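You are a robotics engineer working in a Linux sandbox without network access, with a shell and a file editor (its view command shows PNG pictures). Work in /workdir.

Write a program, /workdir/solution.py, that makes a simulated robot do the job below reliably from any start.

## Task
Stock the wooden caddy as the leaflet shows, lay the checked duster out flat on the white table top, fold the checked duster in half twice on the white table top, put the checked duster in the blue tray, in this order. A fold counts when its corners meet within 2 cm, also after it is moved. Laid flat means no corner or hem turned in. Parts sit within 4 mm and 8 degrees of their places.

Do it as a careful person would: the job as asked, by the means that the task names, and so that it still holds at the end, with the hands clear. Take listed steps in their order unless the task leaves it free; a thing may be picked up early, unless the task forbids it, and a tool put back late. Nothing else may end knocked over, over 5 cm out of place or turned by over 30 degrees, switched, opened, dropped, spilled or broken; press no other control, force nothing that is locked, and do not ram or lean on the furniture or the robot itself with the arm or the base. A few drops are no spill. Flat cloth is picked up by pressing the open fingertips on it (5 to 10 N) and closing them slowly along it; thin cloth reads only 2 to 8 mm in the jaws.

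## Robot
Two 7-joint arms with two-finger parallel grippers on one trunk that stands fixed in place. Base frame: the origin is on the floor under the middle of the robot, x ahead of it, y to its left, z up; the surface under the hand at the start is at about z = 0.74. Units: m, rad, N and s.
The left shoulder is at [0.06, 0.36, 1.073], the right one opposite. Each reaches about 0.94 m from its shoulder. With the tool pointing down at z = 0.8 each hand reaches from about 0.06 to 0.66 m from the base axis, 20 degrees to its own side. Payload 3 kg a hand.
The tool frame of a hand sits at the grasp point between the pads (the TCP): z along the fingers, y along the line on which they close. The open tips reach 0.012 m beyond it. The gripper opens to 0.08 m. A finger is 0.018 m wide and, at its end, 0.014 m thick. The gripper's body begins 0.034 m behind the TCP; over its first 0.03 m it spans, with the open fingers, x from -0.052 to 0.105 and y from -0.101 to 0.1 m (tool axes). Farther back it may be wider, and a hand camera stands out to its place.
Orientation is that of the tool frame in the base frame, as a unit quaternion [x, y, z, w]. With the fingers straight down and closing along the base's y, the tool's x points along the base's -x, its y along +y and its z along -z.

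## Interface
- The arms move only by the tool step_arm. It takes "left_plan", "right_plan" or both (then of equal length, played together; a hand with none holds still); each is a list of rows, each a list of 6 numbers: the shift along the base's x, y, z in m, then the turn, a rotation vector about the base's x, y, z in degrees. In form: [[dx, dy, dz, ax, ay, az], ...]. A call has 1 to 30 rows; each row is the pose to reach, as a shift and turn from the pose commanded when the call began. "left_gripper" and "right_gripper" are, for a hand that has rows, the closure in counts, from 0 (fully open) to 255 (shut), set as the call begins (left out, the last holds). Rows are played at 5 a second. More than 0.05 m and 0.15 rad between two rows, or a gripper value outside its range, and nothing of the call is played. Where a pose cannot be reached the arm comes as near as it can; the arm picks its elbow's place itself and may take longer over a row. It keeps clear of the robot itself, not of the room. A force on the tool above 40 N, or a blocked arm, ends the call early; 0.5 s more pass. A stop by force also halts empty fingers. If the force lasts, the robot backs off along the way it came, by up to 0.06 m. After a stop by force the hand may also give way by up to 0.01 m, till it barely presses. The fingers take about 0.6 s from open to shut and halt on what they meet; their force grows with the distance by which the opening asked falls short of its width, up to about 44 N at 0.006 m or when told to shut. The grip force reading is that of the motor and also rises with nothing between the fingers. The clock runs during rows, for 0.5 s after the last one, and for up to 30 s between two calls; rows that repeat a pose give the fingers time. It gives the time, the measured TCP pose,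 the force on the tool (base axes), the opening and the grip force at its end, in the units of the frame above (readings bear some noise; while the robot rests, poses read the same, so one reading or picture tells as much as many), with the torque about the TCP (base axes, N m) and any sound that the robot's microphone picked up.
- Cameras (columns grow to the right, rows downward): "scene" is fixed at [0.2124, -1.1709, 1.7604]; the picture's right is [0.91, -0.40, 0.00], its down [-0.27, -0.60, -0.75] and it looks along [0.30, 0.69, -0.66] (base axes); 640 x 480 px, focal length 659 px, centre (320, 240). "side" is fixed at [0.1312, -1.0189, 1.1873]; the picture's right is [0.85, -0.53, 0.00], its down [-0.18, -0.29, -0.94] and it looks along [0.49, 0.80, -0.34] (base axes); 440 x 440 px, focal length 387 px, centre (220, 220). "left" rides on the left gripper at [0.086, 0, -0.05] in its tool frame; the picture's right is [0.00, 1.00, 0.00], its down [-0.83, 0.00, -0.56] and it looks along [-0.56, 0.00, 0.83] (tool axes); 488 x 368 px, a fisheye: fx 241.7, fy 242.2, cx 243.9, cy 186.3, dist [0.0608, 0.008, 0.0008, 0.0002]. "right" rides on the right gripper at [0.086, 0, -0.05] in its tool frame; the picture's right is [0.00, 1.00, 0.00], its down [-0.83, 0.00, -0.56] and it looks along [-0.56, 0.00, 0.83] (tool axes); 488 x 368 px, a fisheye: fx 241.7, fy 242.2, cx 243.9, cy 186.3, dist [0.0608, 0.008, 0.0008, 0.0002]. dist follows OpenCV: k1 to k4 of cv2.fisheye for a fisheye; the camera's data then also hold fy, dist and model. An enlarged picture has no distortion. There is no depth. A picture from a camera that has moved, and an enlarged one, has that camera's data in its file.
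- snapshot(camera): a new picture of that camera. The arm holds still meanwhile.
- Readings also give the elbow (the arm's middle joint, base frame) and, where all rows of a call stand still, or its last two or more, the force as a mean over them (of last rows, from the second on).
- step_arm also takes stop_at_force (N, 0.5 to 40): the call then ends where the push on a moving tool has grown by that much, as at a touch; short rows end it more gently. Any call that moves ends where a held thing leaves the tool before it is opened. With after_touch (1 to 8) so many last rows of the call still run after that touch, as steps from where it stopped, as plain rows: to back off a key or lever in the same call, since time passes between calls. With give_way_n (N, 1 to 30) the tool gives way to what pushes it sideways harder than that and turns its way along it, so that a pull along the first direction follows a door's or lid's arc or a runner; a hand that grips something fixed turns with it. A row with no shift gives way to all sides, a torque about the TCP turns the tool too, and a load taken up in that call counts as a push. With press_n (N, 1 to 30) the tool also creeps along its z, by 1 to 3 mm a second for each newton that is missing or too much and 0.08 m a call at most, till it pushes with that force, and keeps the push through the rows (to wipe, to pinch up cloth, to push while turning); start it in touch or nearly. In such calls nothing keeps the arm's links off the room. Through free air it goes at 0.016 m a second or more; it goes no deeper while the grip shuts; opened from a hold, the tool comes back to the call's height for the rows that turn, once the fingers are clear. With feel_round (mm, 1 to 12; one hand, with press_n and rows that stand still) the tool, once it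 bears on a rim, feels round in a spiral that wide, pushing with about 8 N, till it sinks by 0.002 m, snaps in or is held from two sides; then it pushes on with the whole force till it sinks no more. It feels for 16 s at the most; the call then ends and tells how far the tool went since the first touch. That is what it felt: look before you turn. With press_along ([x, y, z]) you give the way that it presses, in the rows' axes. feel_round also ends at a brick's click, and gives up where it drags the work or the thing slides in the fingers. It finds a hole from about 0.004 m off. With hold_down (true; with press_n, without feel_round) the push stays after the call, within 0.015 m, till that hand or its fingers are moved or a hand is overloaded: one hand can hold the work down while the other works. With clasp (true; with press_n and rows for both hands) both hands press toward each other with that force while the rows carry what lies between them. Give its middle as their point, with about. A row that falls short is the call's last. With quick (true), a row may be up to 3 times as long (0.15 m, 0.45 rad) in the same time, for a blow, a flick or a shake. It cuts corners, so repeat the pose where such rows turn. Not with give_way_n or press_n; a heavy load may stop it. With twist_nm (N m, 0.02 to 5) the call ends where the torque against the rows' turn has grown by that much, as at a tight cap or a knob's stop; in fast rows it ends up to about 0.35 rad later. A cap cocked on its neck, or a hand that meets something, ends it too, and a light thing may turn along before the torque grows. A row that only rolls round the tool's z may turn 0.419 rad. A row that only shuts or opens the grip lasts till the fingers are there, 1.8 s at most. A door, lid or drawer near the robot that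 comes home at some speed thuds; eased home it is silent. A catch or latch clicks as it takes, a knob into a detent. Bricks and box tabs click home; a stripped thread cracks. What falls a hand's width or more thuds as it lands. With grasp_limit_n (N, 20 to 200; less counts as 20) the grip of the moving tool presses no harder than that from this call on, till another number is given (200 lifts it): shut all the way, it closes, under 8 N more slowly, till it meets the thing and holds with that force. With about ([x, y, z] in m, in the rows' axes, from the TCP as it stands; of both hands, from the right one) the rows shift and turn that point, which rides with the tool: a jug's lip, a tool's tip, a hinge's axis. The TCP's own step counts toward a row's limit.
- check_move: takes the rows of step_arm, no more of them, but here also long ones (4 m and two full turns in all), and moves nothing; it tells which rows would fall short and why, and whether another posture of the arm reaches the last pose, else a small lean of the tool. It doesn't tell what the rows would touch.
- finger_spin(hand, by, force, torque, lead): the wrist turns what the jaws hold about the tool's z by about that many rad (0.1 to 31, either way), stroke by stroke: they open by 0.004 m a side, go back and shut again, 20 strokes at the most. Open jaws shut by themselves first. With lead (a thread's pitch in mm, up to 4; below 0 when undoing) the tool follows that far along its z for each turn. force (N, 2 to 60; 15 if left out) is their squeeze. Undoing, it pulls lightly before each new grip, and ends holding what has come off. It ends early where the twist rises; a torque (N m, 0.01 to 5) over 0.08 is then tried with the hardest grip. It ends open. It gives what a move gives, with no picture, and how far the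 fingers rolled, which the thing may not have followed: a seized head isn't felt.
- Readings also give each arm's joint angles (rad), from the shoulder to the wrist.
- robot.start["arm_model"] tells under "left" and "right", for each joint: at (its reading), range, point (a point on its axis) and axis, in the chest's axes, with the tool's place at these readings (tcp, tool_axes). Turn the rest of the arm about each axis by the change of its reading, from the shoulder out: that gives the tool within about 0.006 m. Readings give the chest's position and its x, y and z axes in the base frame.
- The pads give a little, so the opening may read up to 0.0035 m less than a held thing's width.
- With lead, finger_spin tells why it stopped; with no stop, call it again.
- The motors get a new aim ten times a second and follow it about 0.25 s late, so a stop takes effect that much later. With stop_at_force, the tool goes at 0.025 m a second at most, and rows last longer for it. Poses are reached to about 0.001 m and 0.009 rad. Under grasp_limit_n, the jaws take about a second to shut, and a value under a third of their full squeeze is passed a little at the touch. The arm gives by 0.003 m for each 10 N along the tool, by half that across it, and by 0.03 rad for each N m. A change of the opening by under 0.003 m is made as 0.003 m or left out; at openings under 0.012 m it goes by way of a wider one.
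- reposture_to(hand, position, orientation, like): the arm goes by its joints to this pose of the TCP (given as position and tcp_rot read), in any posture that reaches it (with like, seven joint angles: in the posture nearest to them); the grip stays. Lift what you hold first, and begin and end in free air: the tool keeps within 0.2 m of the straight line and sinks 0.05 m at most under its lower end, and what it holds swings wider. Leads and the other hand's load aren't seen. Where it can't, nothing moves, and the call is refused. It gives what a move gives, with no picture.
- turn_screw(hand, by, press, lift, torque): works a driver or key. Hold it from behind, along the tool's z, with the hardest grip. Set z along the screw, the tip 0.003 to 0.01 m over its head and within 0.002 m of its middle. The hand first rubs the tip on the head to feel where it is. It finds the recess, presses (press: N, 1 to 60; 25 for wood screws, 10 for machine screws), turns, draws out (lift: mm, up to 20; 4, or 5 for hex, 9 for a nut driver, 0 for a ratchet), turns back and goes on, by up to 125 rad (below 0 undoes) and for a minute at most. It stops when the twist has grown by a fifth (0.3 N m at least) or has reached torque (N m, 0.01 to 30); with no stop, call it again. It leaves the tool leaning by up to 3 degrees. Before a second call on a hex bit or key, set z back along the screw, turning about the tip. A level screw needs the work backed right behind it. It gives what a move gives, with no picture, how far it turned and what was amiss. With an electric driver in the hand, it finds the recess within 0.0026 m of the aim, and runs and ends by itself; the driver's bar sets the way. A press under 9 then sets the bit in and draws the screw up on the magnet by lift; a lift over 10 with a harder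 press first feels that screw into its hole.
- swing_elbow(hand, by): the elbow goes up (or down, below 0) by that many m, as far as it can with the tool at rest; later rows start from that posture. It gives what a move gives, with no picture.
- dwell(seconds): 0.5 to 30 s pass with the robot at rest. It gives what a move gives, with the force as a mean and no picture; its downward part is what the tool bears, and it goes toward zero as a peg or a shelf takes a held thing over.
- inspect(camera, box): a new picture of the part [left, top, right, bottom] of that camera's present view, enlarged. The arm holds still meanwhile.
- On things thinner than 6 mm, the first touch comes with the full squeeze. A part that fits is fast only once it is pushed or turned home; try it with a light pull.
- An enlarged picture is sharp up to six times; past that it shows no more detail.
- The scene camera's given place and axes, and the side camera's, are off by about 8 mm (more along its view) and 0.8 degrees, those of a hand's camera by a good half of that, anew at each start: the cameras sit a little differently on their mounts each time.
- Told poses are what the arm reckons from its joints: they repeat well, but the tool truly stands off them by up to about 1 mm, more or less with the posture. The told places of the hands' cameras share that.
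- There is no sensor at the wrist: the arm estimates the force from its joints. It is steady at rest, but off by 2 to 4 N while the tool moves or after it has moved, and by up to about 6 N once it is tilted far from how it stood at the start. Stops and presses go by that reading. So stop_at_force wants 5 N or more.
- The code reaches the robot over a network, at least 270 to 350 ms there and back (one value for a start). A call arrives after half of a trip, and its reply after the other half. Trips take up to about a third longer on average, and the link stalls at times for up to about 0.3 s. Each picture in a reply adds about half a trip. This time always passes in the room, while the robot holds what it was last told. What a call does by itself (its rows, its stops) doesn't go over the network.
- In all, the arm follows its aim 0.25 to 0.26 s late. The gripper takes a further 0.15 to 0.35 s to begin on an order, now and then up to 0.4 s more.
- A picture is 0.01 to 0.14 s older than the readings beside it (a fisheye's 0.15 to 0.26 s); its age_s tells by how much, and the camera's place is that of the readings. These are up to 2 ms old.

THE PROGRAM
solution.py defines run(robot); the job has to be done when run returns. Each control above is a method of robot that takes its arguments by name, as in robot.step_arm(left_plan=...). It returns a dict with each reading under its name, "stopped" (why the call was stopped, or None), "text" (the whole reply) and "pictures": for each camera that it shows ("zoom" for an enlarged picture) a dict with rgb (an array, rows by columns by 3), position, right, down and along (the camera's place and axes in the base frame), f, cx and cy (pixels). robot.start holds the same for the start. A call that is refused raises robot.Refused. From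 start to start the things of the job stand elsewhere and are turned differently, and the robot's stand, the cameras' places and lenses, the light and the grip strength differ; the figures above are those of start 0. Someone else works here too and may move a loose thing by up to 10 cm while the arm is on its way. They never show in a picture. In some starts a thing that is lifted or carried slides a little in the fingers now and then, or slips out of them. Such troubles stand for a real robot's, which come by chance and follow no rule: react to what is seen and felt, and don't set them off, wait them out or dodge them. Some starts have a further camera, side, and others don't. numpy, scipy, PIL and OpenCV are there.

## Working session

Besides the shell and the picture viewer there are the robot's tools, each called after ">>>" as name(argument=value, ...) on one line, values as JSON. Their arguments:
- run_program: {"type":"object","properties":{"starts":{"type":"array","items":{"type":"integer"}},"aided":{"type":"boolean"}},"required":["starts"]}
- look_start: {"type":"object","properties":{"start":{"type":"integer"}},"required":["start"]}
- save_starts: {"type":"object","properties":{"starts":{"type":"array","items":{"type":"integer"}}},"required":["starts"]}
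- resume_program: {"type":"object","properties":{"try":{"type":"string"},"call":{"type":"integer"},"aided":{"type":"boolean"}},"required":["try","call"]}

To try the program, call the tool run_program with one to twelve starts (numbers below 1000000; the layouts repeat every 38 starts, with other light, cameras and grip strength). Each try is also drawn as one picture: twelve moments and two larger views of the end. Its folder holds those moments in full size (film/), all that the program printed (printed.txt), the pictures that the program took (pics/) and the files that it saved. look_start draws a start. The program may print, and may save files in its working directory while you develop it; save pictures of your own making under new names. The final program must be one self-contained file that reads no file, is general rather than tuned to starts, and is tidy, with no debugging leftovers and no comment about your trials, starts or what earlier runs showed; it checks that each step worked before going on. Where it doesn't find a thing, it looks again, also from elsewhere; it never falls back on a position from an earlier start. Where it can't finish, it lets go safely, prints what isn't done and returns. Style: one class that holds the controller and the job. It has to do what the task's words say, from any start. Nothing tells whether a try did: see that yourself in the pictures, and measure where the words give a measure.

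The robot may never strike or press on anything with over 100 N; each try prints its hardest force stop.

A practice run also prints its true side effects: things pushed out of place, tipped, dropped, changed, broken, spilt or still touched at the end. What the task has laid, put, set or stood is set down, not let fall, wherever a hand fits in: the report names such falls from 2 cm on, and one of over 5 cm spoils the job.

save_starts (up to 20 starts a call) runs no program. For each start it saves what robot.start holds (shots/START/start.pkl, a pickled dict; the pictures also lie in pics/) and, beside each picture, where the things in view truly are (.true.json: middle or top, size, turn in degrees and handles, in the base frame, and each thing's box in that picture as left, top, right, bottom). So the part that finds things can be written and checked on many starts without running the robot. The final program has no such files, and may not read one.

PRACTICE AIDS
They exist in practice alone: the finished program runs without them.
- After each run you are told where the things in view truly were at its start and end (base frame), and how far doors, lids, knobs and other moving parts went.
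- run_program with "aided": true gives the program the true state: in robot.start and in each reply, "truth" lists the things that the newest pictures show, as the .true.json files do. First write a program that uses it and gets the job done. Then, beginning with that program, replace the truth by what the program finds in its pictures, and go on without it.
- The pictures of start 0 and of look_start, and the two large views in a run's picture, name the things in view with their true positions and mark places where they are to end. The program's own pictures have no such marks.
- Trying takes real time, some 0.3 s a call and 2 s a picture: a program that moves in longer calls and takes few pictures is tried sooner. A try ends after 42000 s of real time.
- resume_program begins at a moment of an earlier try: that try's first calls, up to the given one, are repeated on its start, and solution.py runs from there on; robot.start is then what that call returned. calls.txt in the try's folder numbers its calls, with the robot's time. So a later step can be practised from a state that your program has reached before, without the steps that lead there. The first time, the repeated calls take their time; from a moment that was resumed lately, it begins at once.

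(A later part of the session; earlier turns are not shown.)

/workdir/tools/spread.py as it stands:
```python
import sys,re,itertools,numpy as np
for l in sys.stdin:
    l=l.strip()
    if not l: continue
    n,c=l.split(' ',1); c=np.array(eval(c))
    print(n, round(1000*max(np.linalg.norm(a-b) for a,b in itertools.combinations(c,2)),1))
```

>>> run_program(starts=[354,355,356,357,358,359,360,361,362,363])

```text
start 354: the program ran to its end; ended at 1274 s after 537 calls; force stops 0; side effects: none; picture: runs/126_start354/film.png
truly, at the start (base frame, m): wooden caddy middle [0.767, 0.23, 0.78], turned -104.0 degrees; white sleeving spool middle [0.498, 0.384, 0.762], turned -33.0 degrees; red sleeving spool middle [0.717, 0.442, 0.762], turned 6.0 degrees; yellow sleeving spool middle [0.477, 0.208, 0.762], turned 16.0 degrees; green sleeving spool middle [0.616, 0.497, 0.762], turned -114.0 degrees; blue terminal pot middle [0.562, 0.027, 0.764], turned -33.0 degrees; red terminal pot middle [0.526, 0.456, 0.764], turned 131.0 degrees; yellow terminal pot middle [0.619, 0.402, 0.764], turned 2.0 degrees; amber tape roll middle [0.746, 0.535, 0.749], turned 144.0 degrees; amber tape roll middle [0.574, 0.16, 0.749], turned -85.0 degrees; amber tape roll middle [0.842, 0.466, 0.749], turned -166.0 degrees; checked duster middle [0.664, -0.113, 0.77], its own corners [[0.561, -0.05, 0.755], [0.65, -0.121, 0.741], [0.772, -0.17, 0.741], [0.61, -0.109, 0.789]], 18% lying open; white table top top [0.724, -0.112, 0.74], turned -98.0 degrees; tray top [0.536, -0.368, 0.744], turned -91.0 degrees; blue tray middle [0.536, -0.368, 0.757], turned -91.0 degrees
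truly, at the end (base frame, m): wooden caddy middle [0.768, 0.229, 0.78], turned -106.0 degrees; white sleeving spool middle [0.827, 0.308, 0.78], turned -25.0 degrees; red sleeving spool middle [0.81, 0.248, 0.78], turned -6.0 degrees; yellow sleeving spool middle [0.793, 0.19, 0.78], turned -5.0 degrees; green sleeving spool middle [0.776, 0.131, 0.78], turned -136.0 degrees; blue terminal pot middle [0.767, 0.325, 0.77], turned -63.0 degrees; red terminal pot middle [0.751, 0.272, 0.77], turned 121.0 degrees; yellow terminal pot middle [0.737, 0.219, 0.77], turned 70.0 degrees; amber tape roll middle [0.713, 0.153, 0.805], turned 44.0 degrees; amber tape roll middle [0.714, 0.155, 0.767], turned -85.0 degrees; amber tape roll middle [0.714, 0.154, 0.786], turned 175.0 degrees; checked duster middle [0.535, -0.365, 0.748], its own corners [[0.452, -0.457, 0.745], [0.455, -0.458, 0.752], [0.453, -0.459, 0.746], [0.45, -0.453, 0.746]], 26% lying open; white table top top [0.724, -0.112, 0.74], turned -98.0 degrees; tray top [0.536, -0.361, 0.744], turned -91.0 degrees; blue tray middle [0.536, -0.361, 0.757], turned -91.0 degrees

start 355: the program ran to its end; ended at 1406 s after 632 calls; force stops 1, the hardest at 40 N; side effects: none; picture: runs/126_start355/film.png
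truly, at the start (base frame, m): wooden caddy middle [0.644, 0.473, 0.78], turned -74.0 degrees; white sleeving spool middle [0.292, 0.634, 0.762], turned -161.0 degrees; red sleeving spool middle [0.39, 0.636, 0.762], turned 111.0 degrees; yellow sleeving spool middle [0.422, 0.396, 0.762], turned 154.0 degrees; green sleeving spool middle [0.52, 0.305, 0.762], turned 84.0 degrees; blue terminal pot middle [0.595, 0.221, 0.764], turned 136.0 degrees; red terminal pot middle [0.451, 0.275, 0.764], turned -29.0 degrees; yellow terminal pot middle [0.608, 0.688, 0.764], turned -33.0 degrees; amber tape roll middle [0.329, 0.561, 0.749], turned -108.0 degrees; amber tape roll middle [0.473, 0.497, 0.749], turned -100.0 degrees; amber tape roll middle [0.484, 0.652, 0.749], turned -109.0 degrees; checked duster middle [0.613, 0.029, 0.768], its own corners [[0.49, 0.073, 0.747], [0.59, 0.033, 0.741], [0.707, 0.033, 0.741], [0.603, 0.005, 0.802]], 15% lying open; white table top top [0.726, 0.092, 0.74], turned -77.0 degrees; tray top [0.788, -0.288, 0.744], turned -76.0 degrees
truly, at the end (base frame, m): wooden caddy middle [0.647, 0.472, 0.78], turned -74.0 degrees; white sleeving spool middle [0.656, 0.572, 0.78], turned -8.0 degrees; red sleeving spool middle [0.674, 0.512, 0.78], turned -124.0 degrees; yellow sleeving spool middle [0.69, 0.452, 0.78], turned -136.0 degrees; green sleeving spool middle [0.708, 0.393, 0.78], turned 84.0 degrees; blue terminal pot middle [0.594, 0.553, 0.77], turned 75.0 degrees; red terminal pot middle [0.61, 0.5, 0.77], turned 2.0 degrees; yellow terminal pot middle [0.626, 0.446, 0.77], turned -133.0 degrees; amber tape roll middle [0.64, 0.378, 0.786], turned -158.0 degrees; amber tape roll middle [0.642, 0.378, 0.767], turned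 113.0 degrees; amber tape roll middle [0.641, 0.377, 0.805], turned 148.0 degrees; checked duster middle [0.794, -0.288, 0.748], its own corners [[0.745, -0.404, 0.747], [0.74, -0.396, 0.746], [0.744, -0.4, 0.745], [0.748, -0.404, 0.752]], 26% lying open; white table top top [0.726, 0.092, 0.74], turned -77.0 degrees; tray top [0.788, -0.287, 0.744], turned -75.0 degrees
Trouble with the red spool: stopped in row 5 (left hand): the held thing left the tool; the commanded pose is now the measured one
Trouble with the red pot: stopped (left hand): the held thing left the tool; the commanded pose is now the measured one
Trouble with the amber tape roll: the fingers did not close on it

start 356: the program ran to its end; ended at 1401 s after 592 calls; force stops 0; side effects: none; picture: runs/126_start356/film.png
truly, at the start (base frame, m): wooden caddy middle [0.781, 0.224, 0.78], turned -101.0 degrees; white sleeving spool middle [0.574, 0.294, 0.762], turned -117.0 degrees; red sleeving spool middle [0.468, 0.152, 0.762], turned 75.0 degrees; yellow sleeving spool middle [0.578, 0.055, 0.762], turned 77.0 degrees; green sleeving spool middle [0.53, 0.412, 0.762], turned -64.0 degrees; blue terminal pot middle [0.558, 0.143, 0.764], turned -159.0 degrees; red terminal pot middle [0.531, -0.019, 0.764], turned -60.0 degrees; yellow terminal pot middle [0.878, 0.414, 0.764], turned -123.0 degrees; amber tape roll middle [0.605, 0.484, 0.749], turned 124.0 degrees; amber tape roll middle [0.661, 0.338, 0.749], turned -13.0 degrees; amber tape roll middle [0.769, 0.417, 0.749], turned 35.0 degrees; checked duster middle [0.631, -0.223, 0.764], its own corners [[0.521, -0.155, 0.747], [0.616, -0.206, 0.741], [0.76, -0.275, 0.744], [0.588, -0.316, 0.741]],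 20% lying open; white table top top [0.693, -0.188, 0.74], turned -103.0 degrees; tray top [0.563, -0.63, 0.744], turned -94.0 degrees; caddy leaflet middle [0.977, 0.154, 0.873], turned -100.0 degrees
truly, at the end (base frame, m): wooden caddy middle [0.784, 0.221, 0.78], turned -101.0 degrees; white sleeving spool middle [0.836, 0.306, 0.78], turned -116.0 degrees; red sleeving spool middle [0.825, 0.245, 0.78], turned 96.0 degrees; yellow sleeving spool middle [0.813, 0.184, 0.78], turned 38.0 degrees; green sleeving spool middle [0.801, 0.124, 0.78], turned -105.0 degrees; blue terminal pot middle [0.773, 0.318, 0.77], turned -138.0 degrees; red terminal pot middle [0.763, 0.262, 0.77], turned -50.0 degrees; yellow terminal pot middle [0.753, 0.207, 0.77], turned 167.0 degrees; amber tape roll middle [0.737, 0.141, 0.805], turned 14.0 degrees; amber tape roll middle [0.736, 0.141, 0.767], turned -23.0 degrees; amber tape roll middle [0.737, 0.14, 0.786], turned -65.0 degrees; checked duster middle [0.568, -0.629, 0.748], its own corners [[0.479, -0.718, 0.749], [0.485, -0.72, 0.749], [0.484, -0.721, 0.75], [0.491, -0.724, 0.745]], 26% lying open; white table top top [0.693, -0.188, 0.74], turned -103.0 degrees; tray top [0.566, -0.627, 0.744], turned -94.0 degrees; blue tray middle [0.566, -0.627, 0.757], turned -94.0 degrees

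start 357: the program ran to its end; ended at 1229 s after 548 calls; force stops 0; side effects: none; picture: runs/126_start357/film.png
truly, at the start (base frame, m): wooden caddy middle [0.777, 0.278, 0.78], turned -88.0 degrees; white sleeving spool middle [0.548, 0.418, 0.762], turned -81.0 degrees; red sleeving spool middle [0.787, 0.451, 0.762], turned 175.0 degrees; yellow sleeving spool middle [0.55, 0.18, 0.762], turned -99.0 degrees; green sleeving spool middle [0.62, 0.136, 0.762], turned 66.0 degrees; blue terminal pot middle [0.607, 0.061, 0.764], turned -100.0 degrees; red terminal pot middle [0.65, 0.507, 0.764], turned 156.0 degrees; yellow terminal pot middle [0.855, 0.548, 0.764], turned 161.0 degrees; amber tape roll middle [0.544, 0.496, 0.749], turned -112.0 degrees; amber tape roll middle [0.55, 0.593, 0.749], turned 39.0 degrees; amber tape roll middle [0.662, 0.588, 0.749], turned -119.0 degrees; checked duster middle [0.746, -0.091, 0.768], its own corners [[0.636, -0.023, 0.744], [0.735, -0.093, 0.741], [0.855, -0.147, 0.741], [0.706, -0.149, 0.741]], 16% lying open; white table top top [0.798, -0.04, 0.74], turned -93.0 degrees; tray top [0.672, -0.352, 0.744], turned -92.0 degrees; blue tray middle [0.672, -0.352, 0.757], turned -92.0 degrees
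truly, at the end (base frame, m): wooden caddy middle [0.777, 0.282, 0.78], turned -87.0 degrees; white sleeving spool middle [0.808, 0.378, 0.78], turned -91.0 degrees; red sleeving spool middle [0.811, 0.316, 0.78], turned 165.0 degrees; yellow sleeving spool middle [0.813, 0.254, 0.78], turned -149.0 degrees; green sleeving spool middle [0.816, 0.192, 0.78], turned 77.0 degrees; blue terminal pot middle [0.744, 0.374, 0.77], turned -140.0 degrees; red terminal pot middle [0.746, 0.318, 0.77], turned 146.0 degrees; yellow terminal pot middle [0.75, 0.263, 0.77], turned 103.0 degrees; amber tape roll middle [0.749, 0.194, 0.767], turned -143.0 degrees; amber tape roll middle [0.751, 0.193, 0.805], turned -1.0 degrees; amber tape roll middle [0.75, 0.192, 0.786], turned -159.0 degrees; checked duster middle [0.668, -0.351, 0.747], its own corners [[0.585, -0.444, 0.746], [0.587, -0.444, 0.748], [0.595, -0.449, 0.75], [0.591, -0.449, 0.745]], 26% lying open; white table top top [0.798, -0.04, 0.74], turned -93.0 degrees; tray top [0.669, -0.353, 0.744], turned -92.0 degrees
Trouble with the yellow pot: the fingers did not close on it

start 358: the program ran to its end; ended at 1254 s after 562 calls; force stops 0; side effects: none; picture: runs/126_start358/film.png
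truly, at the start (base frame, m): wooden caddy middle [0.713, 0.239, 0.78], turned 77.0 degrees; white sleeving spool middle [0.611, 0.403, 0.762], turned -20.0 degrees; red sleeving spool middle [0.843, 0.4, 0.762], turned -123.0 degrees; yellow sleeving spool middle [0.432, 0.109, 0.762], turned 113.0 degrees; green sleeving spool middle [0.558, 0.105, 0.762], turned 83.0 degrees; blue terminal pot middle [0.499, 0.164, 0.764], turned 135.0 degrees; red terminal pot middle [0.534, 0.441, 0.764], turned -155.0 degrees; yellow terminal pot middle [0.759, 0.426, 0.764], turned 148.0 degrees; amber tape roll middle [0.529, 0.253, 0.749], turned -143.0 degrees; amber tape roll middle [0.591, 0.508, 0.749], turned 160.0 degrees; amber tape roll middle [0.665, 0.467, 0.749], turned 57.0 degrees; checked duster middle [0.519, -0.216, 0.765], its own corners [[0.47, -0.096, 0.747], [0.518, -0.191, 0.741], [0.597, -0.27, 0.744], [0.429, -0.238, 0.744]], 20% lying open; white table top top [0.661, -0.183, 0.74], turned -104.0 degrees; tray top [0.477, -0.5, 0.744], turned -106.0 degrees; caddy leaflet middle [0.98, 0.177, 0.873], turned -103.0 degrees; blue tray middle [0.477, -0.5, 0.757], turned -106.0 degrees
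truly, at the end (base frame, m): wooden caddy middle [0.71, 0.237, 0.78], turned 79.0 degrees; white sleeving spool middle [0.657, 0.153, 0.78], turned -39.0 degrees; red sleeving spool middle [0.668, 0.212, 0.78], turned -120.0 degrees; yellow sleeving spool middle [0.681, 0.273, 0.78], turned 175.0 degrees; green sleeving spool middle [0.691, 0.335, 0.78], turned 135.0 degrees; blue terminal pot middle [0.72, 0.14, 0.77], turned 56.0 degrees; red terminal pot middle [0.731, 0.195, 0.77], turned 118.0 degrees; yellow terminal pot middle [0.741, 0.251, 0.77], turned 159.0 degrees; amber tape roll middle [0.757, 0.318, 0.767], turned -132.0 degrees; amber tape roll middle [0.757, 0.317, 0.805], turned 110.0 degrees; amber tape roll middle [0.757, 0.317, 0.786], turned 18.0 degrees; checked duster middle [0.48, -0.503, 0.748], its own corners [[0.376, -0.578, 0.748], [0.377, -0.568, 0.745], [0.384, -0.577, 0.745], [0.382, -0.576, 0.75]], 26% lying open; white table top top [0.661, -0.183, 0.74], turned -104.0 degrees; tray top [0.476, -0.499, 0.744], turned -106.0 degrees; blue tray middle [0.476, -0.499, 0.757], turned -106.0 degrees
Trouble with the red pot: the fingers did not close on it

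start 359: the program ran to its end; ended at 1450 s after 639 calls; force stops 0; side effects: none; picture: runs/126_start359/film.png
truly, at the start (base frame, m): wooden caddy middle [0.697, 0.322, 0.78], turned -75.0 degrees; white sleeving spool middle [0.536, 0.16, 0.762], turned -108.0 degrees; red sleeving spool middle [0.419, 0.481, 0.762], turned -75.0 degrees; yellow sleeving spool middle [0.538, 0.422, 0.762], turned 108.0 degrees; green sleeving spool middle [0.484, 0.279, 0.762], turned 148.0 degrees; blue terminal pot middle [0.582, 0.065, 0.764], turned -82.0 degrees; red terminal pot middle [0.54, 0.518, 0.764], turned 95.0 degrees; yellow terminal pot middle [0.738, 0.512, 0.764], turned 54.0 degrees; amber tape roll middle [0.446, 0.154, 0.749], turned 91.0 degrees; amber tape roll middle [0.378, 0.239, 0.749], turned -118.0 degrees; amber tape roll middle [0.634, 0.514, 0.749], turned -126.0 degrees; checked duster middle [0.59, -0.042, 0.768], its own corners [[0.465, -0.027, 0.741], [0.558, -0.049, 0.741], [0.713, -0.076, 0.742], [0.533, -0.078, 0.761]], 16% lying open; white table top top [0.746, -0.029, 0.74], turned -85.0 degrees; tray top [0.727, -0.382, 0.744], turned -104.0 degrees
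truly, at the end (base frame, m): wooden caddy middle [0.697, 0.323, 0.78], turned -76.0 degrees; white sleeving spool middle [0.709, 0.42, 0.78], turned -88.0 degrees; red sleeving spool middle [0.725, 0.362, 0.78], turned -95.0 degrees; yellow sleeving spool middle [0.74, 0.301, 0.78], turned 99.0 degrees; green sleeving spool middle [0.755, 0.242, 0.78], turned 147.0 degrees; blue terminal pot middle [0.648, 0.405, 0.77], turned 178.0 degrees; red terminal pot middle [0.661, 0.352, 0.77], turned 85.0 degrees; yellow terminal pot middle [0.675, 0.298, 0.77], turned -17.0 degrees; amber tape roll middle [0.689, 0.23, 0.767], turned 111.0 degrees; amber tape roll middle [0.689, 0.231, 0.786], turned -108.0 degrees; amber tape roll middle [0.688, 0.231, 0.805], turned -146.0 degrees; checked duster middle [0.732, -0.383, 0.748], its own corners [[0.631, -0.456, 0.75], [0.627, -0.454, 0.746], [0.634, -0.459, 0.745], [0.636, -0.453, 0.752]], 27% lying open; white table top top [0.746, -0.029, 0.74], turned -85.0 degrees; tray top [0.726, -0.377, 0.744], turned -103.0 degrees
Trouble with the green spool: the fingers did not close on it
Trouble with the yellow spool: stopped in row 5 (left hand): the held thing left the tool; the commanded pose is now the measured one

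start 360: the program ran to its end; ended at 1649 s after 746 calls; force stops 0; side effects: none; picture: runs/126_start360/film.png
truly, at the start (base frame, m): wooden caddy middle [0.582, 0.304, 0.78], turned 89.0 degrees; white sleeving spool middle [0.368, 0.628, 0.762], turned -47.0 degrees; red sleeving spool middle [0.334, 0.444, 0.762], turned -61.0 degrees; yellow sleeving spool middle [0.372, 0.305, 0.762], turned -100.0 degrees; green sleeving spool middle [0.465, 0.138, 0.762], turned -118.0 degrees; blue terminal pot middle [0.375, 0.108, 0.764], turned 85.0 degrees; red terminal pot middle [0.437, 0.559, 0.764], turned 45.0 degrees; yellow terminal pot middle [0.535, 0.51, 0.764], turned -145.0 degrees; amber tape roll middle [0.338, 0.54, 0.749], turned -116.0 degrees; amber tape roll middle [0.446, 0.431, 0.749], turned 103.0 degrees; amber tape roll middle [0.562, 0.613, 0.749], turned -94.0 degrees; checked duster middle [0.598, 0.062, 0.766], its own corners [[0.503, 0.1, 0.747], [0.591, 0.065, 0.741], [0.72, 0.07, 0.741], [0.574, -0.033, 0.742]], 19% lying open; white table top top [0.669, 0.032, 0.74], turned -86.0 degrees; tray top [0.629, -0.36, 0.744], turned -100.0 degrees; caddy leaflet middle [0.829, 0.429, 0.873], turned -92.0 degrees
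truly, at the end (base frame, m): wooden caddy middle [0.582, 0.304, 0.78], turned 89.0 degrees; white sleeving spool middle [0.544, 0.212, 0.78], turned -88.0 degrees; red sleeving spool middle [0.546, 0.274, 0.78], turned -71.0 degrees; yellow sleeving spool middle [0.547, 0.336, 0.78], turned -148.0 degrees; green sleeving spool middle [0.548, 0.397, 0.78], turned -78.0 degrees; blue terminal pot middle [0.608, 0.209, 0.77], turned 76.0 degrees; red terminal pot middle [0.608, 0.266, 0.77], turned -55.0 degrees; yellow terminal pot middle [0.611, 0.322, 0.77], turned 65.0 degrees; amber tape roll middle [0.615, 0.392, 0.786], turned -156.0 degrees; amber tape roll middle [0.616, 0.391, 0.767], turned 83.0 degrees; amber tape roll middle [0.615, 0.392, 0.805], turned -129.0 degrees; checked duster middle [0.629, -0.356, 0.748], its own corners [[0.535, -0.439, 0.746], [0.534, -0.43, 0.746], [0.539, -0.441, 0.745], [0.539, -0.438, 0.753]], 26% lying open; white table top top [0.669, 0.032, 0.74], turned -86.0 degrees; tray top [0.628, -0.354, 0.744], turned -99.0 degrees
Trouble with the yellow spool: stopped in row 5 (left hand): the held thing left the tool; the commanded pose is now the measured one
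Trouble with the yellow spool: stopped in row 5 (left hand): the held thing left the tool; the commanded pose is now the measured one
Trouble with the amber tape roll: stopped (left hand): the held thing left the tool; the commanded pose is now the measured one
Trouble with the amber tape roll: stopped in row 5 (left hand): the held thing left the tool; the commanded pose is now the measured one
Trouble with the amber tape roll: stopped in row 5 (left hand): the held thing left the tool; the commanded pose is now the measured one

start 361: the program ran to its end; ended at 1503 s after 643 calls; force stops 0; side effects: none; picture: runs/126_start361/film.png
truly, at the start (base frame, m): wooden caddy middle [0.649, 0.294, 0.78], turned -70.0 degrees; white sleeving spool middle [0.325, 0.57, 0.762], turned -113.0 degrees; red sleeving spool middle [0.481, 0.516, 0.762], turned -131.0 degrees; yellow sleeving spool middle [0.523, 0.145, 0.762], turned 12.0 degrees; green sleeving spool middle [0.37, 0.363, 0.762], turned -136.0 degrees; blue terminal pot middle [0.622, 0.49, 0.764], turned -106.0 degrees; red terminal pot middle [0.503, 0.038, 0.764], turned 35.0 degrees; yellow terminal pot middle [0.709, 0.566, 0.764], turned -168.0 degrees; amber tape roll middle [0.399, 0.476, 0.749], turned -63.0 degrees; amber tape roll middle [0.483, 0.401, 0.749], turned 34.0 degrees; amber tape roll middle [0.58, 0.612, 0.749], turned 24.0 degrees; checked duster middle [0.697, 0.031, 0.766], its own corners [[0.566, 0.029, 0.752], [0.695, 0.033, 0.741], [0.796, 0.018, 0.741], [0.636, -0.039, 0.746]], 17% lying open; white table top top [0.752, 0.035, 0.74], turned -78.0 degrees; tray top [0.757, -0.388, 0.744], turned -60.0 degrees; blue tray middle [0.757, -0.388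, 0.757], turned -60.0 degrees
truly, at the end (base frame, m): wooden caddy middle [0.65, 0.294, 0.78], turned -70.0 degrees; white sleeving spool middle [0.652, 0.393, 0.78], turned -2.0 degrees; red sleeving spool middle [0.673, 0.335, 0.78], turned -150.0 degrees; yellow sleeving spool middle [0.694, 0.277, 0.78], turned 90.0 degrees; green sleeving spool middle [0.715, 0.219, 0.78], turned -136.0 degrees; blue terminal pot middle [0.593, 0.371, 0.77], turned -126.0 degrees; red terminal pot middle [0.612, 0.319, 0.77], turned 55.0 degrees; yellow terminal pot middle [0.631, 0.266, 0.77], turned 122.0 degrees; amber tape roll middle [0.652, 0.2, 0.786], turned -83.0 degrees; amber tape roll middle [0.651, 0.201, 0.767], turned 24.0 degrees; amber tape roll middle [0.652, 0.201, 0.805], turned -16.0 degrees; checked duster middle [0.755, -0.393, 0.748], its own corners [[0.739, -0.518, 0.747], [0.74, -0.519, 0.748], [0.743, -0.517, 0.75], [0.746, -0.514, 0.745]], 26% lying open; white table top top [0.752, 0.035, 0.74], turned -78.0 degrees; tray top [0.755, -0.389, 0.744], turned -60.0 degrees

start 362: the program ran to its end; ended at 1463 s after 630 calls; force stops 0; side effects: none; picture: runs/126_start362/film.png
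truly, at the start (base frame, m): wooden caddy middle [0.609, 0.328, 0.78], turned -82.0 degrees; white sleeving spool middle [0.353, 0.588, 0.762], turned -102.0 degrees; red sleeving spool middle [0.316, 0.334, 0.762], turned -40.0 degrees; yellow sleeving spool middle [0.381, 0.405, 0.762], turned -83.0 degrees; green sleeving spool middle [0.478, 0.266, 0.762], turned -59.0 degrees; blue terminal pot middle [0.569, 0.145, 0.764], turned -135.0 degrees; red terminal pot middle [0.498, 0.508, 0.764], turned 35.0 degrees; yellow terminal pot middle [0.647, 0.573, 0.764], turned 140.0 degrees; amber tape roll middle [0.466, 0.42, 0.749], turned -86.0 degrees; amber tape roll middle [0.396, 0.147, 0.749], turned 26.0 degrees; amber tape roll middle [0.486, 0.582, 0.749], turned 87.0 degrees; checked duster middle [0.544, -0.08, 0.766], its own corners [[0.456, -0.014, 0.741], [0.537, -0.074, 0.741], [0.644, -0.141, 0.743], [0.486, -0.14, 0.745]], 19% lying open; white table top top [0.669, -0.027, 0.74], turned -87.0 degrees; tray top [0.543, -0.353, 0.744], turned -76.0 degrees; blue tray middle [0.543, -0.353, 0.757], turned -76.0 degrees; caddy leaflet middle [0.844, 0.382, 0.873], turned -87.0 degrees
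truly, at the end (base frame, m): wooden caddy middle [0.61, 0.327, 0.78], turned -82.0 degrees; white sleeving spool middle [0.633, 0.425, 0.78], turned -122.0 degrees; red sleeving spool middle [0.641, 0.363, 0.78], turned -80.0 degrees; yellow sleeving spool middle [0.65, 0.302, 0.78], turned -153.0 degrees; green sleeving spool middle [0.658, 0.24, 0.78], turned -58.0 degrees; blue terminal pot middle [0.569, 0.416, 0.77], turned 155.0 degrees; red terminal pot middle [0.577, 0.361, 0.77], turned -55.0 degrees; yellow terminal pot middle [0.585, 0.304, 0.77], turned 19.0 degrees; amber tape roll middle [0.59, 0.236, 0.786], turned -95.0 degrees; amber tape roll middle [0.59, 0.236, 0.767], turned 46.0 degrees; amber tape roll middle [0.591, 0.234, 0.805], turned 45.0 degrees; checked duster middle [0.554, -0.356, 0.748], its own corners [[0.496, -0.466, 0.748], [0.498, -0.467, 0.749], [0.509, -0.468, 0.753], [0.497, -0.467, 0.746]], 26% lying open; white table top top [0.669, -0.027, 0.74], turned -87.0 degrees; tray top [0.541, -0.355, 0.744], turned -75.0 degrees; blue tray middle [0.541, -0.355, 0.757], turned -75.0 degrees
Trouble with the red pot: the fingers did not close on it

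start 363: the program ran to its end; ended at 1394 s after 598 calls; force stops 0; side effects: none; picture: runs/126_start363/film.png
truly, at the start (base frame, m): wooden caddy middle [0.695, 0.33, 0.78], turned 84.0 degrees; white sleeving spool middle [0.477, 0.39, 0.762], turned -118.0 degrees; red sleeving spool middle [0.714, 0.501, 0.762], turned -87.0 degrees; yellow sleeving spool middle [0.486, 0.148, 0.762], turned 51.0 degrees; green sleeving spool middle [0.605, 0.6, 0.762], turned -114.0 degrees; blue terminal pot middle [0.511, 0.268, 0.764], turned -28.0 degrees; red terminal pot middle [0.576, 0.328, 0.764], turned -178.0 degrees; yellow terminal pot middle [0.684, 0.598, 0.764], turned 148.0 degrees; amber tape roll middle [0.505, 0.606, 0.749], turned 68.0 degrees; amber tape roll middle [0.577, 0.474, 0.749], turned -96.0 degrees; amber tape roll middle [0.489, 0.483, 0.749], turned -113.0 degrees; checked duster middle [0.625, -0.117, 0.766], its own corners [[0.573, -0.009, 0.746], [0.63, -0.099, 0.741], [0.699, -0.173, 0.741], [0.544, -0.129, 0.741]], 18% lying open; white table top top [0.744, -0.028, 0.74], turned -93.0 degrees; tray top [0.694, -0.379, 0.744], turned -115.0 degrees
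truly, at the end (base frame, m): wooden caddy middle [0.695, 0.33, 0.78], turned 84.0 degrees; white sleeving spool middle [0.65, 0.242, 0.78], turned -137.0 degrees; red sleeving spool middle [0.657, 0.303, 0.78], turned -107.0 degrees; yellow sleeving spool middle [0.662, 0.365, 0.78], turned 81.0 degrees; green sleeving spool middle [0.669, 0.426, 0.78], turned -133.0 degrees; blue terminal pot middle [0.714, 0.234, 0.77], turned -28.0 degrees; red terminal pot middle [0.72, 0.29, 0.77], turned 83.0 degrees; yellow terminal pot middle [0.725, 0.347, 0.77], turned 168.0 degrees; amber tape roll middle [0.735, 0.413, 0.805], turned 48.0 degrees; amber tape roll middle [0.736, 0.414, 0.767], turned -106.0 degrees; amber tape roll middle [0.735, 0.415, 0.786], turned -123.0 degrees; checked duster middle [0.692, -0.383, 0.748], its own corners [[0.581, -0.438, 0.745], [0.584, -0.434, 0.751], [0.578, -0.437, 0.747], [0.581, -0.435, 0.746]], 26% lying open; white table top top [0.744, -0.028, 0.74], turned -93.0 degrees; tray top [0.695, -0.379, 0.744], turned -115.0 degrees
```

```bash
cd /workdir && python3 tools/spread.py <<'E'
354 [[0.452, -0.457, 0.745], [0.455, -0.458, 0.752], [0.453, -0.459, 0.746], [0.45, -0.453, 0.746]]
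355 [[0.745, -0.404, 0.747], [0.74, -0.396, 0.746], [0.744, -0.4, 0.745], [0.748, -0.404, 0.752]]
356 [[0.479, -0.718, 0.749], [0.485, -0.72, 0.749], [0.484, -0.721, 0.75], [0.491, -0.724, 0.745]]
357 [[0.585, -0.444, 0.746], [0.587, -0.444, 0.748], [0.595, -0.449, 0.75], [0.591, -0.449, 0.745]]
358 [[0.376, -0.578, 0.748], [0.377, -0.568, 0.745], [0.384, -0.577, 0.745], [0.382, -0.576, 0.75]]
359 [[0.631, -0.456, 0.75], [0.627, -0.454, 0.746], [0.634, -0.459, 0.745], [0.636, -0.453, 0.752]]
360 [[0.535, -0.439, 0.746], [0.534, -0.43, 0.746], [0.539, -0.441, 0.745], [0.539, -0.438, 0.753]]
361 [[0.739, -0.518, 0.747], [0.74, -0.519, 0.748], [0.743, -0.517, 0.75], [0.746, -0.514, 0.745]]
362 [[0.496, -0.466, 0.748], [0.498, -0.467, 0.749], [0.509, -0.468, 0.753], [0.497, -0.467, 0.746]]
363 [[0.581, -0.438, 0.745], [0.584, -0.434, 0.751], [0.578, -0.437, 0.747], [0.581, -0.435, 0.746]]
E
python3 - <<'PY'
import numpy as np
# caddy x,y,yaw ; white, red, yellow, green spools; blue, red, yellow pots; three rolls
D={354:[(.768,.229,-106),(.827,.308),(.81,.248),(.793,.19),(.776,.131),(.767,.325),(.751,.272),(.737,.219),(.713,.153),(.714,.155),(.714,.154)],
355:[(.647,.472,-74),(.656,.572),(.674,.512),(.69,.452),(.708,.393),(.594,.553),(.61,.5),(.626,.446),(.64,.378),(.642,.378),(.641,.377)],
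356:[(.784,.221,-101),(.836,.306),(.825,.245),(.813,.184),(.801,.124),(.773,.318),(.763,.262),(.753,.207),(.737,.141),(.736,.141),(.737,.14)],
357:[(.777,.282,-87),(.808,.378),(.811,.316),(.813,.254),(.816,.192),(.744,.374),(.746,.318),(.75,.263),(.749,.194),(.751,.193),(.75,.192)],
358:[(.71,.237,79),(.657,.153),(.668,.212),(.681,.273),(.691,.335),(.72,.14),(.731,.195),(.741,.251),(.757,.318),(.757,.317),(.757,.317)],
359:[(.697,.323,-76),(.709,.42),(.725,.362),(.74,.301),(.755,.242),(.648,.405),(.661,.352),(.675,.298),(.689,.23),(.689,.231),(.688,.231)],
360:[(.582,.304,89),(.544,.212),(.546,.274),(.547,.336),(.548,.397),(.608,.209),(.608,.266),(.611,.322),(.615,.392),(.616,.391),(.615,.392)],
361:[(.65,.294,-70),(.652,.393),(.673,.335),(.694,.277),(.715,.219),(.593,.371),(.612,.319),(.631,.266),(.652,.2),(.651,.201),(.652,.201)],
362:[(.61,.327,-82),(.633,.425),(.641,.363),(.65,.302),(.658,.24),(.569,.416),(.577,.361),(.585,.304),(.59,.236),(.59,.236),(.591,.234)],
363:[(.695,.33,84),(.65,.242),(.657,.303),(.662,.365),(.669,.426),(.714,.234),(.72,.29),(.725,.347),(.735,.413),(.736,.414),(.735,.415)]}
S=np.array([(.036,.093),(.036,.031),(.036,-.031),(.036,-.093),(-.028,.093),(-.028,.037),(-.028,-.019)]+[(-.031,-.088)]*3)
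for k,v in D.items():
    x,y,a=v[0]; a=np.radians(a+90); R=np.array([[np.cos(a),-np.sin(a)],[np.sin(a),np.cos(a)]])
    print(k,np.round(1000*np.linalg.norm((np.array(v[1:])-[x,y])@R-S,axis=1),1))
PY
ls runs/126_start360 runs/126_start360/film; cat runs/126_start35*/printed.txt runs/126_start36*/printed.txt | grep -c "Not done"
```

```text
354 9.3
355 12.8
356 14.0
357 11.9
358 11.4
359 10.9
360 12.1
361 8.4
362 14.1
363 7.8
354 [1.3 1.4 1.3 1.6 1.2 0.4 1.3 0.9 2.  1. ]
355 [0.7 1.  0.2 0.9 0.8 0.2 0.7 1.7 1.  1.9]
356 [1.2 0.5 0.5 1.3 1.3 0.9 0.7 0.5 0.9 0.6]
357 [1.2 1.2 1.9 2.1 0.6 1.2 1.4 2.2 0.6 0.8]
358 [0.4 1.6 1.4 1.4 0.4 0.7 0.7 0.6 0.5 0.5]
359 [2.  0.6 0.8 0.8 1.6 0.2 0.6 0.8 1.2 0.9]
360 [0.5 0.6 0.6 0.7 1.6 1.4 0.8 0.7 1.5 0.7]
361 [0.7 0.5 0.5 0.6 1.4 1.  1.  1.3 0.3 1.1]
362 [0.9 0.4 0.7 0.6 0.9 1.3 0.3 1.6 1.6 1.6]
363 [0.9 1.  0.6 0.3 1.1 1.1 1.  1.3 1.  0.7]
runs/126_start360:
calls.txt
film
film.png
pics
printed.txt
solution.py

runs/126_start360/film:
00_0s.png
01_47s.png
02_98s.png
03_158s.png
04_260s.png
05_405s.png
06_558s.png
07_730s.png
08_899s.png
09_1107s.png
10_1371s.png
11_1649s.png
0
```

View /workdir/runs/126_start360/film.png

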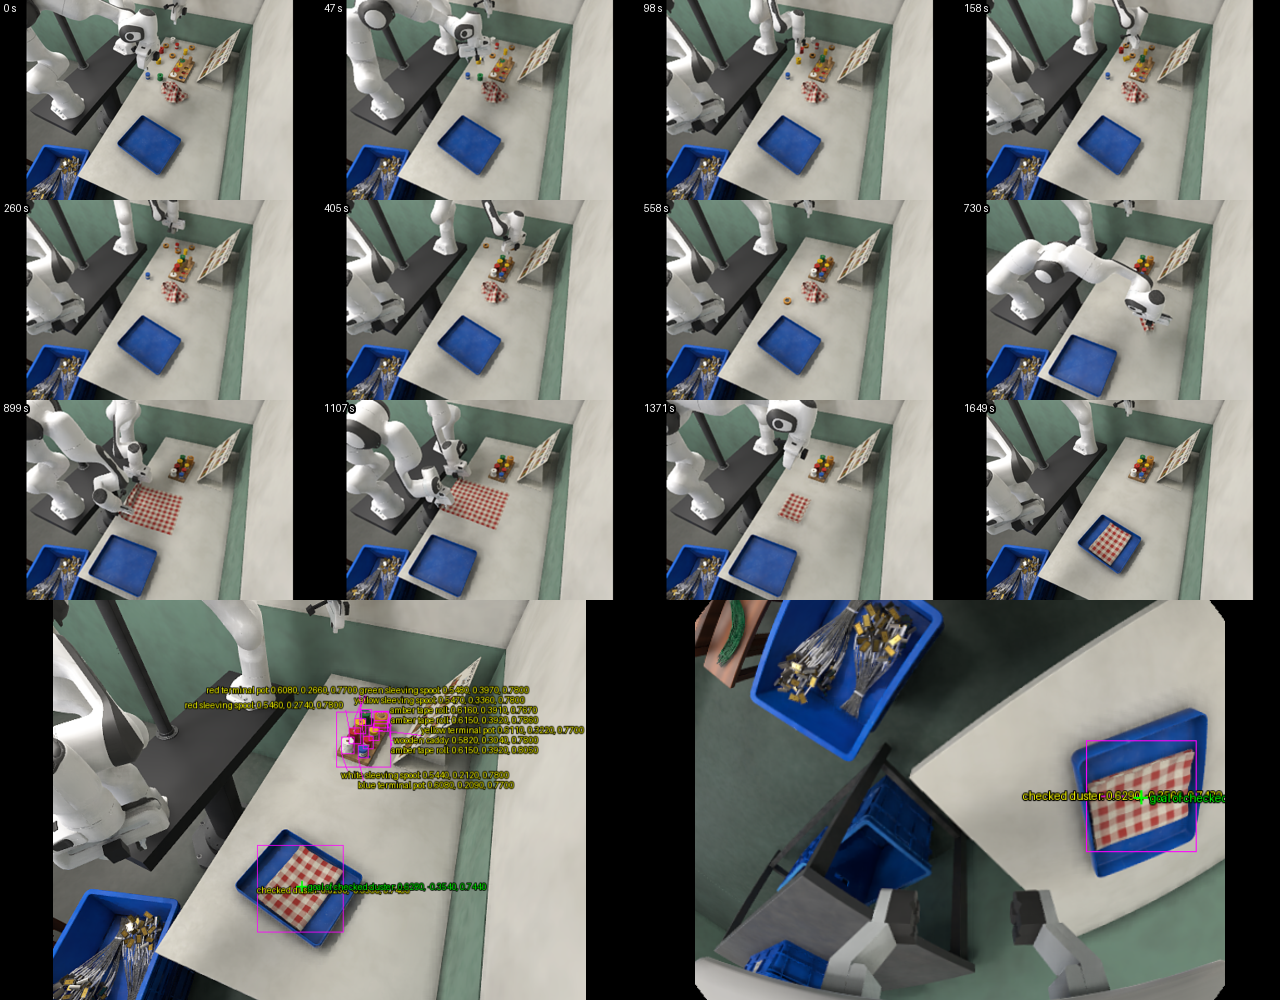

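```bash
cd /workdir && ls runs/126_start360/pics | grep png | tr '\n' ' '; echo; head -5 runs/126_start360/calls.txt | cut -c1-200; grep -n "" runs/126_start360/calls.txt | sed -n '440,480p' | cut -c1-160; cat runs/122_start314/printed.txt; cat src/g_look.py; ls dev tools
```

```text
000_left.png 000_right.png 000_scene.png 000_side.png 005_left.png 007_left.png 010_left.png 012_left.png 015_left.png 017_left.png 020_left.png 024_right.png 026_right.png 029_right.png 031_right.png 034_right.png 036_right.png 039_right.png 041_right.png 044_right.png 048_left.png 050_left.png 051_scene.png 054_left.png 062_left.png 068_left.png 071_left.png 082_left.png 084_left.png 085_zoom.png 090_right.png 091_zoom.png 097_left.png 098_zoom.png 100_left.png 110_left.png 113_left.png 114_zoom.png 116_left.png 117_zoom.png 120_left.png 121_zoom.png 123_left.png 137_left.png 144_left.png 151_left.png 153_left.png 160_left.png 166_left.png 168_left.png 175_left.png 180_left.png 183_left.png 190_left.png 196_left.png 198_left.png 200_left.png 208_left.png 213_left.png 216_left.png 218_left.png 220_left.png 221_zoom.png 226_right.png 227_zoom.png 229_right.png 230_zoom.png 239_left.png 244_left.png 247_left.png 253_left.png 259_left.png 261_left.png 267_left.png 274_left.png 276_left.png 287_left.png 289_left.png 290_zoom.png 292_left.png 293_zoom.png 295_left.png 296_zoom.png 298_left.png 308_left.png 310_left.png 311_zoom.png 313_left.png 314_zoom.png 316_left.png 317_zoom.png 320_left.png 332_left.png 344_right.png 346_right.png 347_zoom.png 350_left.png 351_zoom.png 355_right.png 356_zoom.png 360_left.png 366_left.png 372_left.png 375_right.png 384_right.png 388_left.png 389_zoom.png 406_right.png 407_zoom.png 430_right.png 431_zoom.png 452_right.png 453_zoom.png 477_right.png 478_zoom.png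 498_right.png 499_zoom.png 516_right.png 517_zoom.png 520_left.png 523_right.png 524_zoom.png 556_right.png 557_zoom.png 570_right.png 571_zoom.png 584_left.png 585_right.png 593_right.png 594_zoom.png 629_right.png 630_zoom.png 632_right.png 633_zoom.png 648_right.png 649_zoom.png 664_left.png 665_right.png 673_right.png 674_zoom.png 683_right.png 684_zoom.png 685_right.png 686_zoom.png 699_right.png 700_zoom.png 710_left.png 711_zoom.png 721_left.png 722_zoom.png 732_right.png 735_left.png 736_zoom.png 755_left.png 756_zoom.png 765_left.png 766_zoom.png 779_left.png 780_right.png 791_right.png 792_zoom.png 800_right.png 801_zoom.png 810_right.png 
1 2.3 s reposture_to
2 5.2 s reposture_to
3 7.6 s reposture_to
4 8.0 s snapshot
5 9.8 s reposture_to
440:440 903.6 s step_arm
441:441 906.0 s step_arm
442:442 909.6 s reposture_to
443:443 912.4 s reposture_to
444:444 912.7 s snapshot
445:445 913.4 s inspect
446:446 917.6 s reposture_to
447:447 920.5 s reposture_to
448:448 922.4 s reposture_to
449:449 924.2 s reposture_to
450:450 925.6 s reposture_to
451:451 928.1 s step_arm
452:452 930.8 s step_arm
453:453 933.2 s step_arm
454:454 934.6 s step_arm
455:455 939.5 s step_arm
456:456 941.0 s step_arm
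457:457 942.9 s step_arm
458:458 946.0 s reposture_to
459:459 948.2 s reposture_to
460:460 951.0 s reposture_to
461:461 951.4 s snapshot
462:462 952.1 s inspect
463:463 955.3 s reposture_to
464:464 958.1 s reposture_to
465:465 958.4 s snapshot
466:466 961.5 s reposture_to
467:467 964.4 s reposture_to
468:468 964.8 s snapshot
469:469 965.5 s inspect
470:470 969.1 s reposture_to
471:471 972.5 s reposture_to
472:472 975.0 s reposture_to
473:473 977.3 s reposture_to
474:474 979.7 s step_arm
475:475 986.6 s step_arm
476:476 988.5 s step_arm
477:477 990.2 s step_arm
478:478 992.0 s step_arm
479:479 995.7 s reposture_to
480:480 998.5 s step_arm
Trouble with the white spool: stopped in row 5 (right hand): the held thing left the tool; the commanded pose is now the measured one
Trouble with the white spool: stopped in row 4 (right hand): the held thing left the tool; the commanded pose is now the measured one
Not done: stocking the caddy, laying the duster flat, folding it twice, putting it in the tray, drawing the tray back (the white spool: it kept going astray)

    # ------------------------------------------------------------ seeing the duster

    def on_fittings(self, view):
        """The pixels of a view that the stocked caddy and the leaflet take up."""
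        return covered(view, [hull_of_block(block(self.caddy, BOARD_HALF, POST_Z))]) | self.on_leaflet(view)

    def duster_outline(self, views):
        """The duster's outline (anticlockwise, a point every 2 mm) in views, and whether the last shows it whole."""
        raster = level_grid(self.table, 0.8, 0.002, TABLE_Z + 0.002)
        layers = []
        for view in views:
            layer = sample(view, raster, np.where(self.on_fittings(view), np.float32("nan"), redness(view["image"])))
            layer[unit(view["frame"][:3, 3] - raster)[..., 2] < 0.55] = np.nan
            layers.append(layer - np.nanpercentile(layer[within(self.table, TABLE_HALF, raster) & (layer > -0.1)], 35))
        red = np.fmin.reduce(layers)
        checks = cv2.morphologyEx(np.uint8(red > 0.09), cv2.MORPH_OPEN, disc(1))
        border = largest_patch(checks, 12)
        if len(border[0]) < 130:
            return None, False
        return evenly(raster[border][:, :2], 0.002), not ndimage.maximum_filter(np.isnan(layers[-1]), 11)[border].any()

    @staticmethod
    def sharpen(view, outline):
        """An outline drawn anew from an enlarged view, in which even the cream checks are warmer than the table."""
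        raster = level_grid(outline.mean(0), 0.36, 0.0015, TABLE_Z + 0.002)
        colours = sample(view, raster, cv2.GaussianBlur(view["image"], (0, 0), 1.2))
        red, green, blue = np.moveaxis(np.log(colours + 8), -1, 0)
        inside = cv2.fillPoly(np.zeros(red.shape, np.uint8), [np.int32((outline - raster[0, 0, :2]) / 0.0015)], 1)
        near, tones = cv2.dilate(inside, disc(13)) > 0, np.nan_to_num(np.dstack([red - blue, -green]))
        tones -= np.median(tones[~near & (red > 4.4)], 0)
        bare = np.float32(~near & (np.abs(tones) < [0.08, 0.4]).all(-1))[..., None].repeat(2, -1)
        tones -= cv2.GaussianBlur(tones * bare, (0, 0), 12) / (cv2.GaussianBlur(bare, (0, 0), 12) + 1e-3)
        warmth, shade = np.moveaxis(tones, -1, 0)
        warm = warmth > np.maximum(0.3 * cv2.dilate(warmth, disc(3)), np.maximum(0.35 * shade, 0.035))
        cloth = cv2.morphologyEx(np.uint8(np.where(np.isnan(red), inside, near & warm)), cv2.MORPH_OPEN, disc(1))
        cloth = np.uint8(ndimage.binary_propagation(cloth & inside, mask=cloth))
        return evenly(raster[largest_patch(cloth, 8)][:, :2], 0.002)

    def see_duster(self, aside=0.0):
        """The duster's outline, seen from above where it last lay or, failing that, sought over the whole table.

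        aside turns the camera, for a second opinion.
        """
        views, outline = [], None
        for turn, beyond in ((0.0, 0.04), (0.0, 0.07), (-0.8, 0.04), (0.8, 0.0), (-1.4, 0.07)):
            yaw = self.table[2] + turn + aside
            view = self.look_at(self.duster + beyond * heading(yaw), 0.47, slant=0.15 + 2 * beyond, yaw=yaw)
            views += [] if view is None else [view]
            outline, whole = self.duster_outline(views) if views else (None, False)
            if outline is None:
                outline, whole = self.duster_outline(self.survey(0.05 * turn))[0], False
            if outline is not None:
                self.duster = (outline.min(0) + outline.max(0)) / 2
            if whole:
                reach = length(outline - self.duster).max() + 0.02
                views = [self.enlarge(view, at_height(self.duster, TABLE_Z), reach)]
                outline = self.sharpen(views[0], outline)
                break
        if outline is None:
            raise RuntimeError("the duster was not found")
        self.note_duster(views, outline)  # dev
        self.duster_view = views[-1]
        return outline
dev:
base.py
c1.py
c10.py
c11.py
c12.py
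c13.py
c14.py
c15.py
c16.py
c17.py
c18.py
c19.py
c2.py
c20.py
c21.py
c22.py
c23.py
c3.py
c4.py
c5.py
c6.py
c7.py
c8.py
c9.py
cam.py
d1.py
d2.py
d3.py
d4.py
e1.py
e10.py
e11.py
e12.py
e2.py
e3.py
e4.py
e5.py
e6.py
e7.py
e8.py
e9.py
f1.py
f2.py
f3.py
f4.py
f5.py
f6.py
f7.py
g0.py
g1.py
g2.py
g3.py
g4.py
h.py
hook.py
i1.py
i2.py
kin.py
p1.py
p2.py
p3.py
p4.py
r0.py
r1.py
r2.py
r3.py
r4.py
s1.py
states.py

tools:
brief.sh
build.sh
chain.py
chk.py
choose.py
ck.py
ck10.py
ck11.py
ck12.py
ck2.py
ck3.py
ck4.py
ck5.py
ck6.py
ck7.py
ck8.py
ck9.py
close.sh
corn.py
corn2.py
curl.py
curl2.py
dry.py
dry2.py
dust.py
ed.py
edge.py
expo.py
f1.py
f2.py
f2stat.py
feas.py
feas2.py
feas3.py
feas4.py
feas5.py
feas6.py
feas7.py
final.sh
fing.py
fs.py
hem.py
hem2.py
hist.py
ks.py
last.sh
layouts.py
lg.sh
lib.py
ly.py
map.py
mis.py
mis2.py
mont.py
ol.py
one.sh
outl.py
outs.py
pr.py
pr2.py
pz.py
ridge.py
seq.py
show.py
sl.py
sp.py
spikes.py
spikes2.py
spot.py
spread.py
sq.py
st.py
stages.py
stand.py
states.py
stiff.py
strays.py
stw.py
stw2.py
sub.py
t.py
t10.py
t11.py
t12.py
t154.py
t163.py
t175.py
t335.py
t335b.py
t347.py
t4.py
t5.py
tab.py
tc.py
tc1.py
tc2.py
truth.py
use.sh
white.py
why.py
wv.py
zm.py
zs.py
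```

```bash
cd /workdir && python3 - <<'PY'
import glob,re
from PIL import Image, ImageDraw
M=Image.new('RGB',(5*380,2*380))
for i,s in enumerate(range(354,364)):
    z=sorted(int(re.search(r'(\d+)_zoom',f).group(1)) for f in glob.glob(f'runs/126_start{s}/pics/*_zoom.png'))
    # the view before the four corners are patted: about a dozen zooms from the end, closely preceded by another
    c=[k for k in range(max(1,len(z)-22),len(z)-11) if z[k]-z[k-1]<=8 and 26<=z[k+1]-z[k]<=40]
    k=c[-1] if c else len(z)-15
    print(s,z[-22:],c,z[k])
    im=Image.open(f'runs/126_start{s}/pics/{z[k]:03d}_zoom.png').convert('RGB'); im.thumbnail((380,380))
    ImageDraw.Draw(im).text((4,4),f'{s} {z[k]}',fill=(0,0,255))
    M.paste(im,(i%5*380,i//5*380))
M.save('view/flat126.png')
PY
```

```text
354 [241, 260, 283, 304, 333, 354, 361, 390, 406, 429, 460, 463, 478, 501, 510, 512, 526, 538, 551, 576, 585] [6] 361
355 [281, 285, 370, 391, 413, 433, 448, 454, 486, 502, 525, 562, 565, 581, 604, 614, 617, 628, 639, 653, 677, 685] [16] 454
356 [259, 278, 356, 371, 392, 416, 423, 456, 470, 492, 523, 525, 539, 562, 572, 574, 586, 597, 610, 634, 643] [6] 423
357 [144, 254, 271, 293, 316, 337, 353, 360, 392, 408, 423, 446, 482, 484, 501, 525, 534, 537, 552, 565, 589, 599] [9] 360
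358 [270, 287, 308, 329, 345, 353, 387, 404, 418, 440, 471, 474, 490, 505, 528, 537, 539, 552, 562, 576, 599, 613] [11] 353
359 [360, 385, 400, 421, 436, 443, 472, 488, 503, 525, 560, 562, 577, 600, 610, 613, 625, 635, 650, 660, 683, 692] [15] 443
360 [453, 478, 499, 517, 524, 557, 571, 594, 630, 633, 649, 674, 684, 686, 700, 711, 722, 736, 756, 766, 792, 801] [25] 524
361 [351, 365, 386, 409, 431, 444, 452, 481, 497, 511, 533, 569, 572, 588, 602, 625, 634, 637, 651, 663, 688, 696] [12] 452
362 [346, 367, 389, 397, 429, 444, 468, 499, 501, 518, 532, 555, 564, 566, 579, 593, 611, 621, 640, 650, 674, 683] [9] 397
363 [292, 314, 336, 352, 373, 389, 409, 426, 434, 466, 480, 502, 538, 541, 557, 580, 589, 591, 604, 618, 641, 650] [11] 434
```

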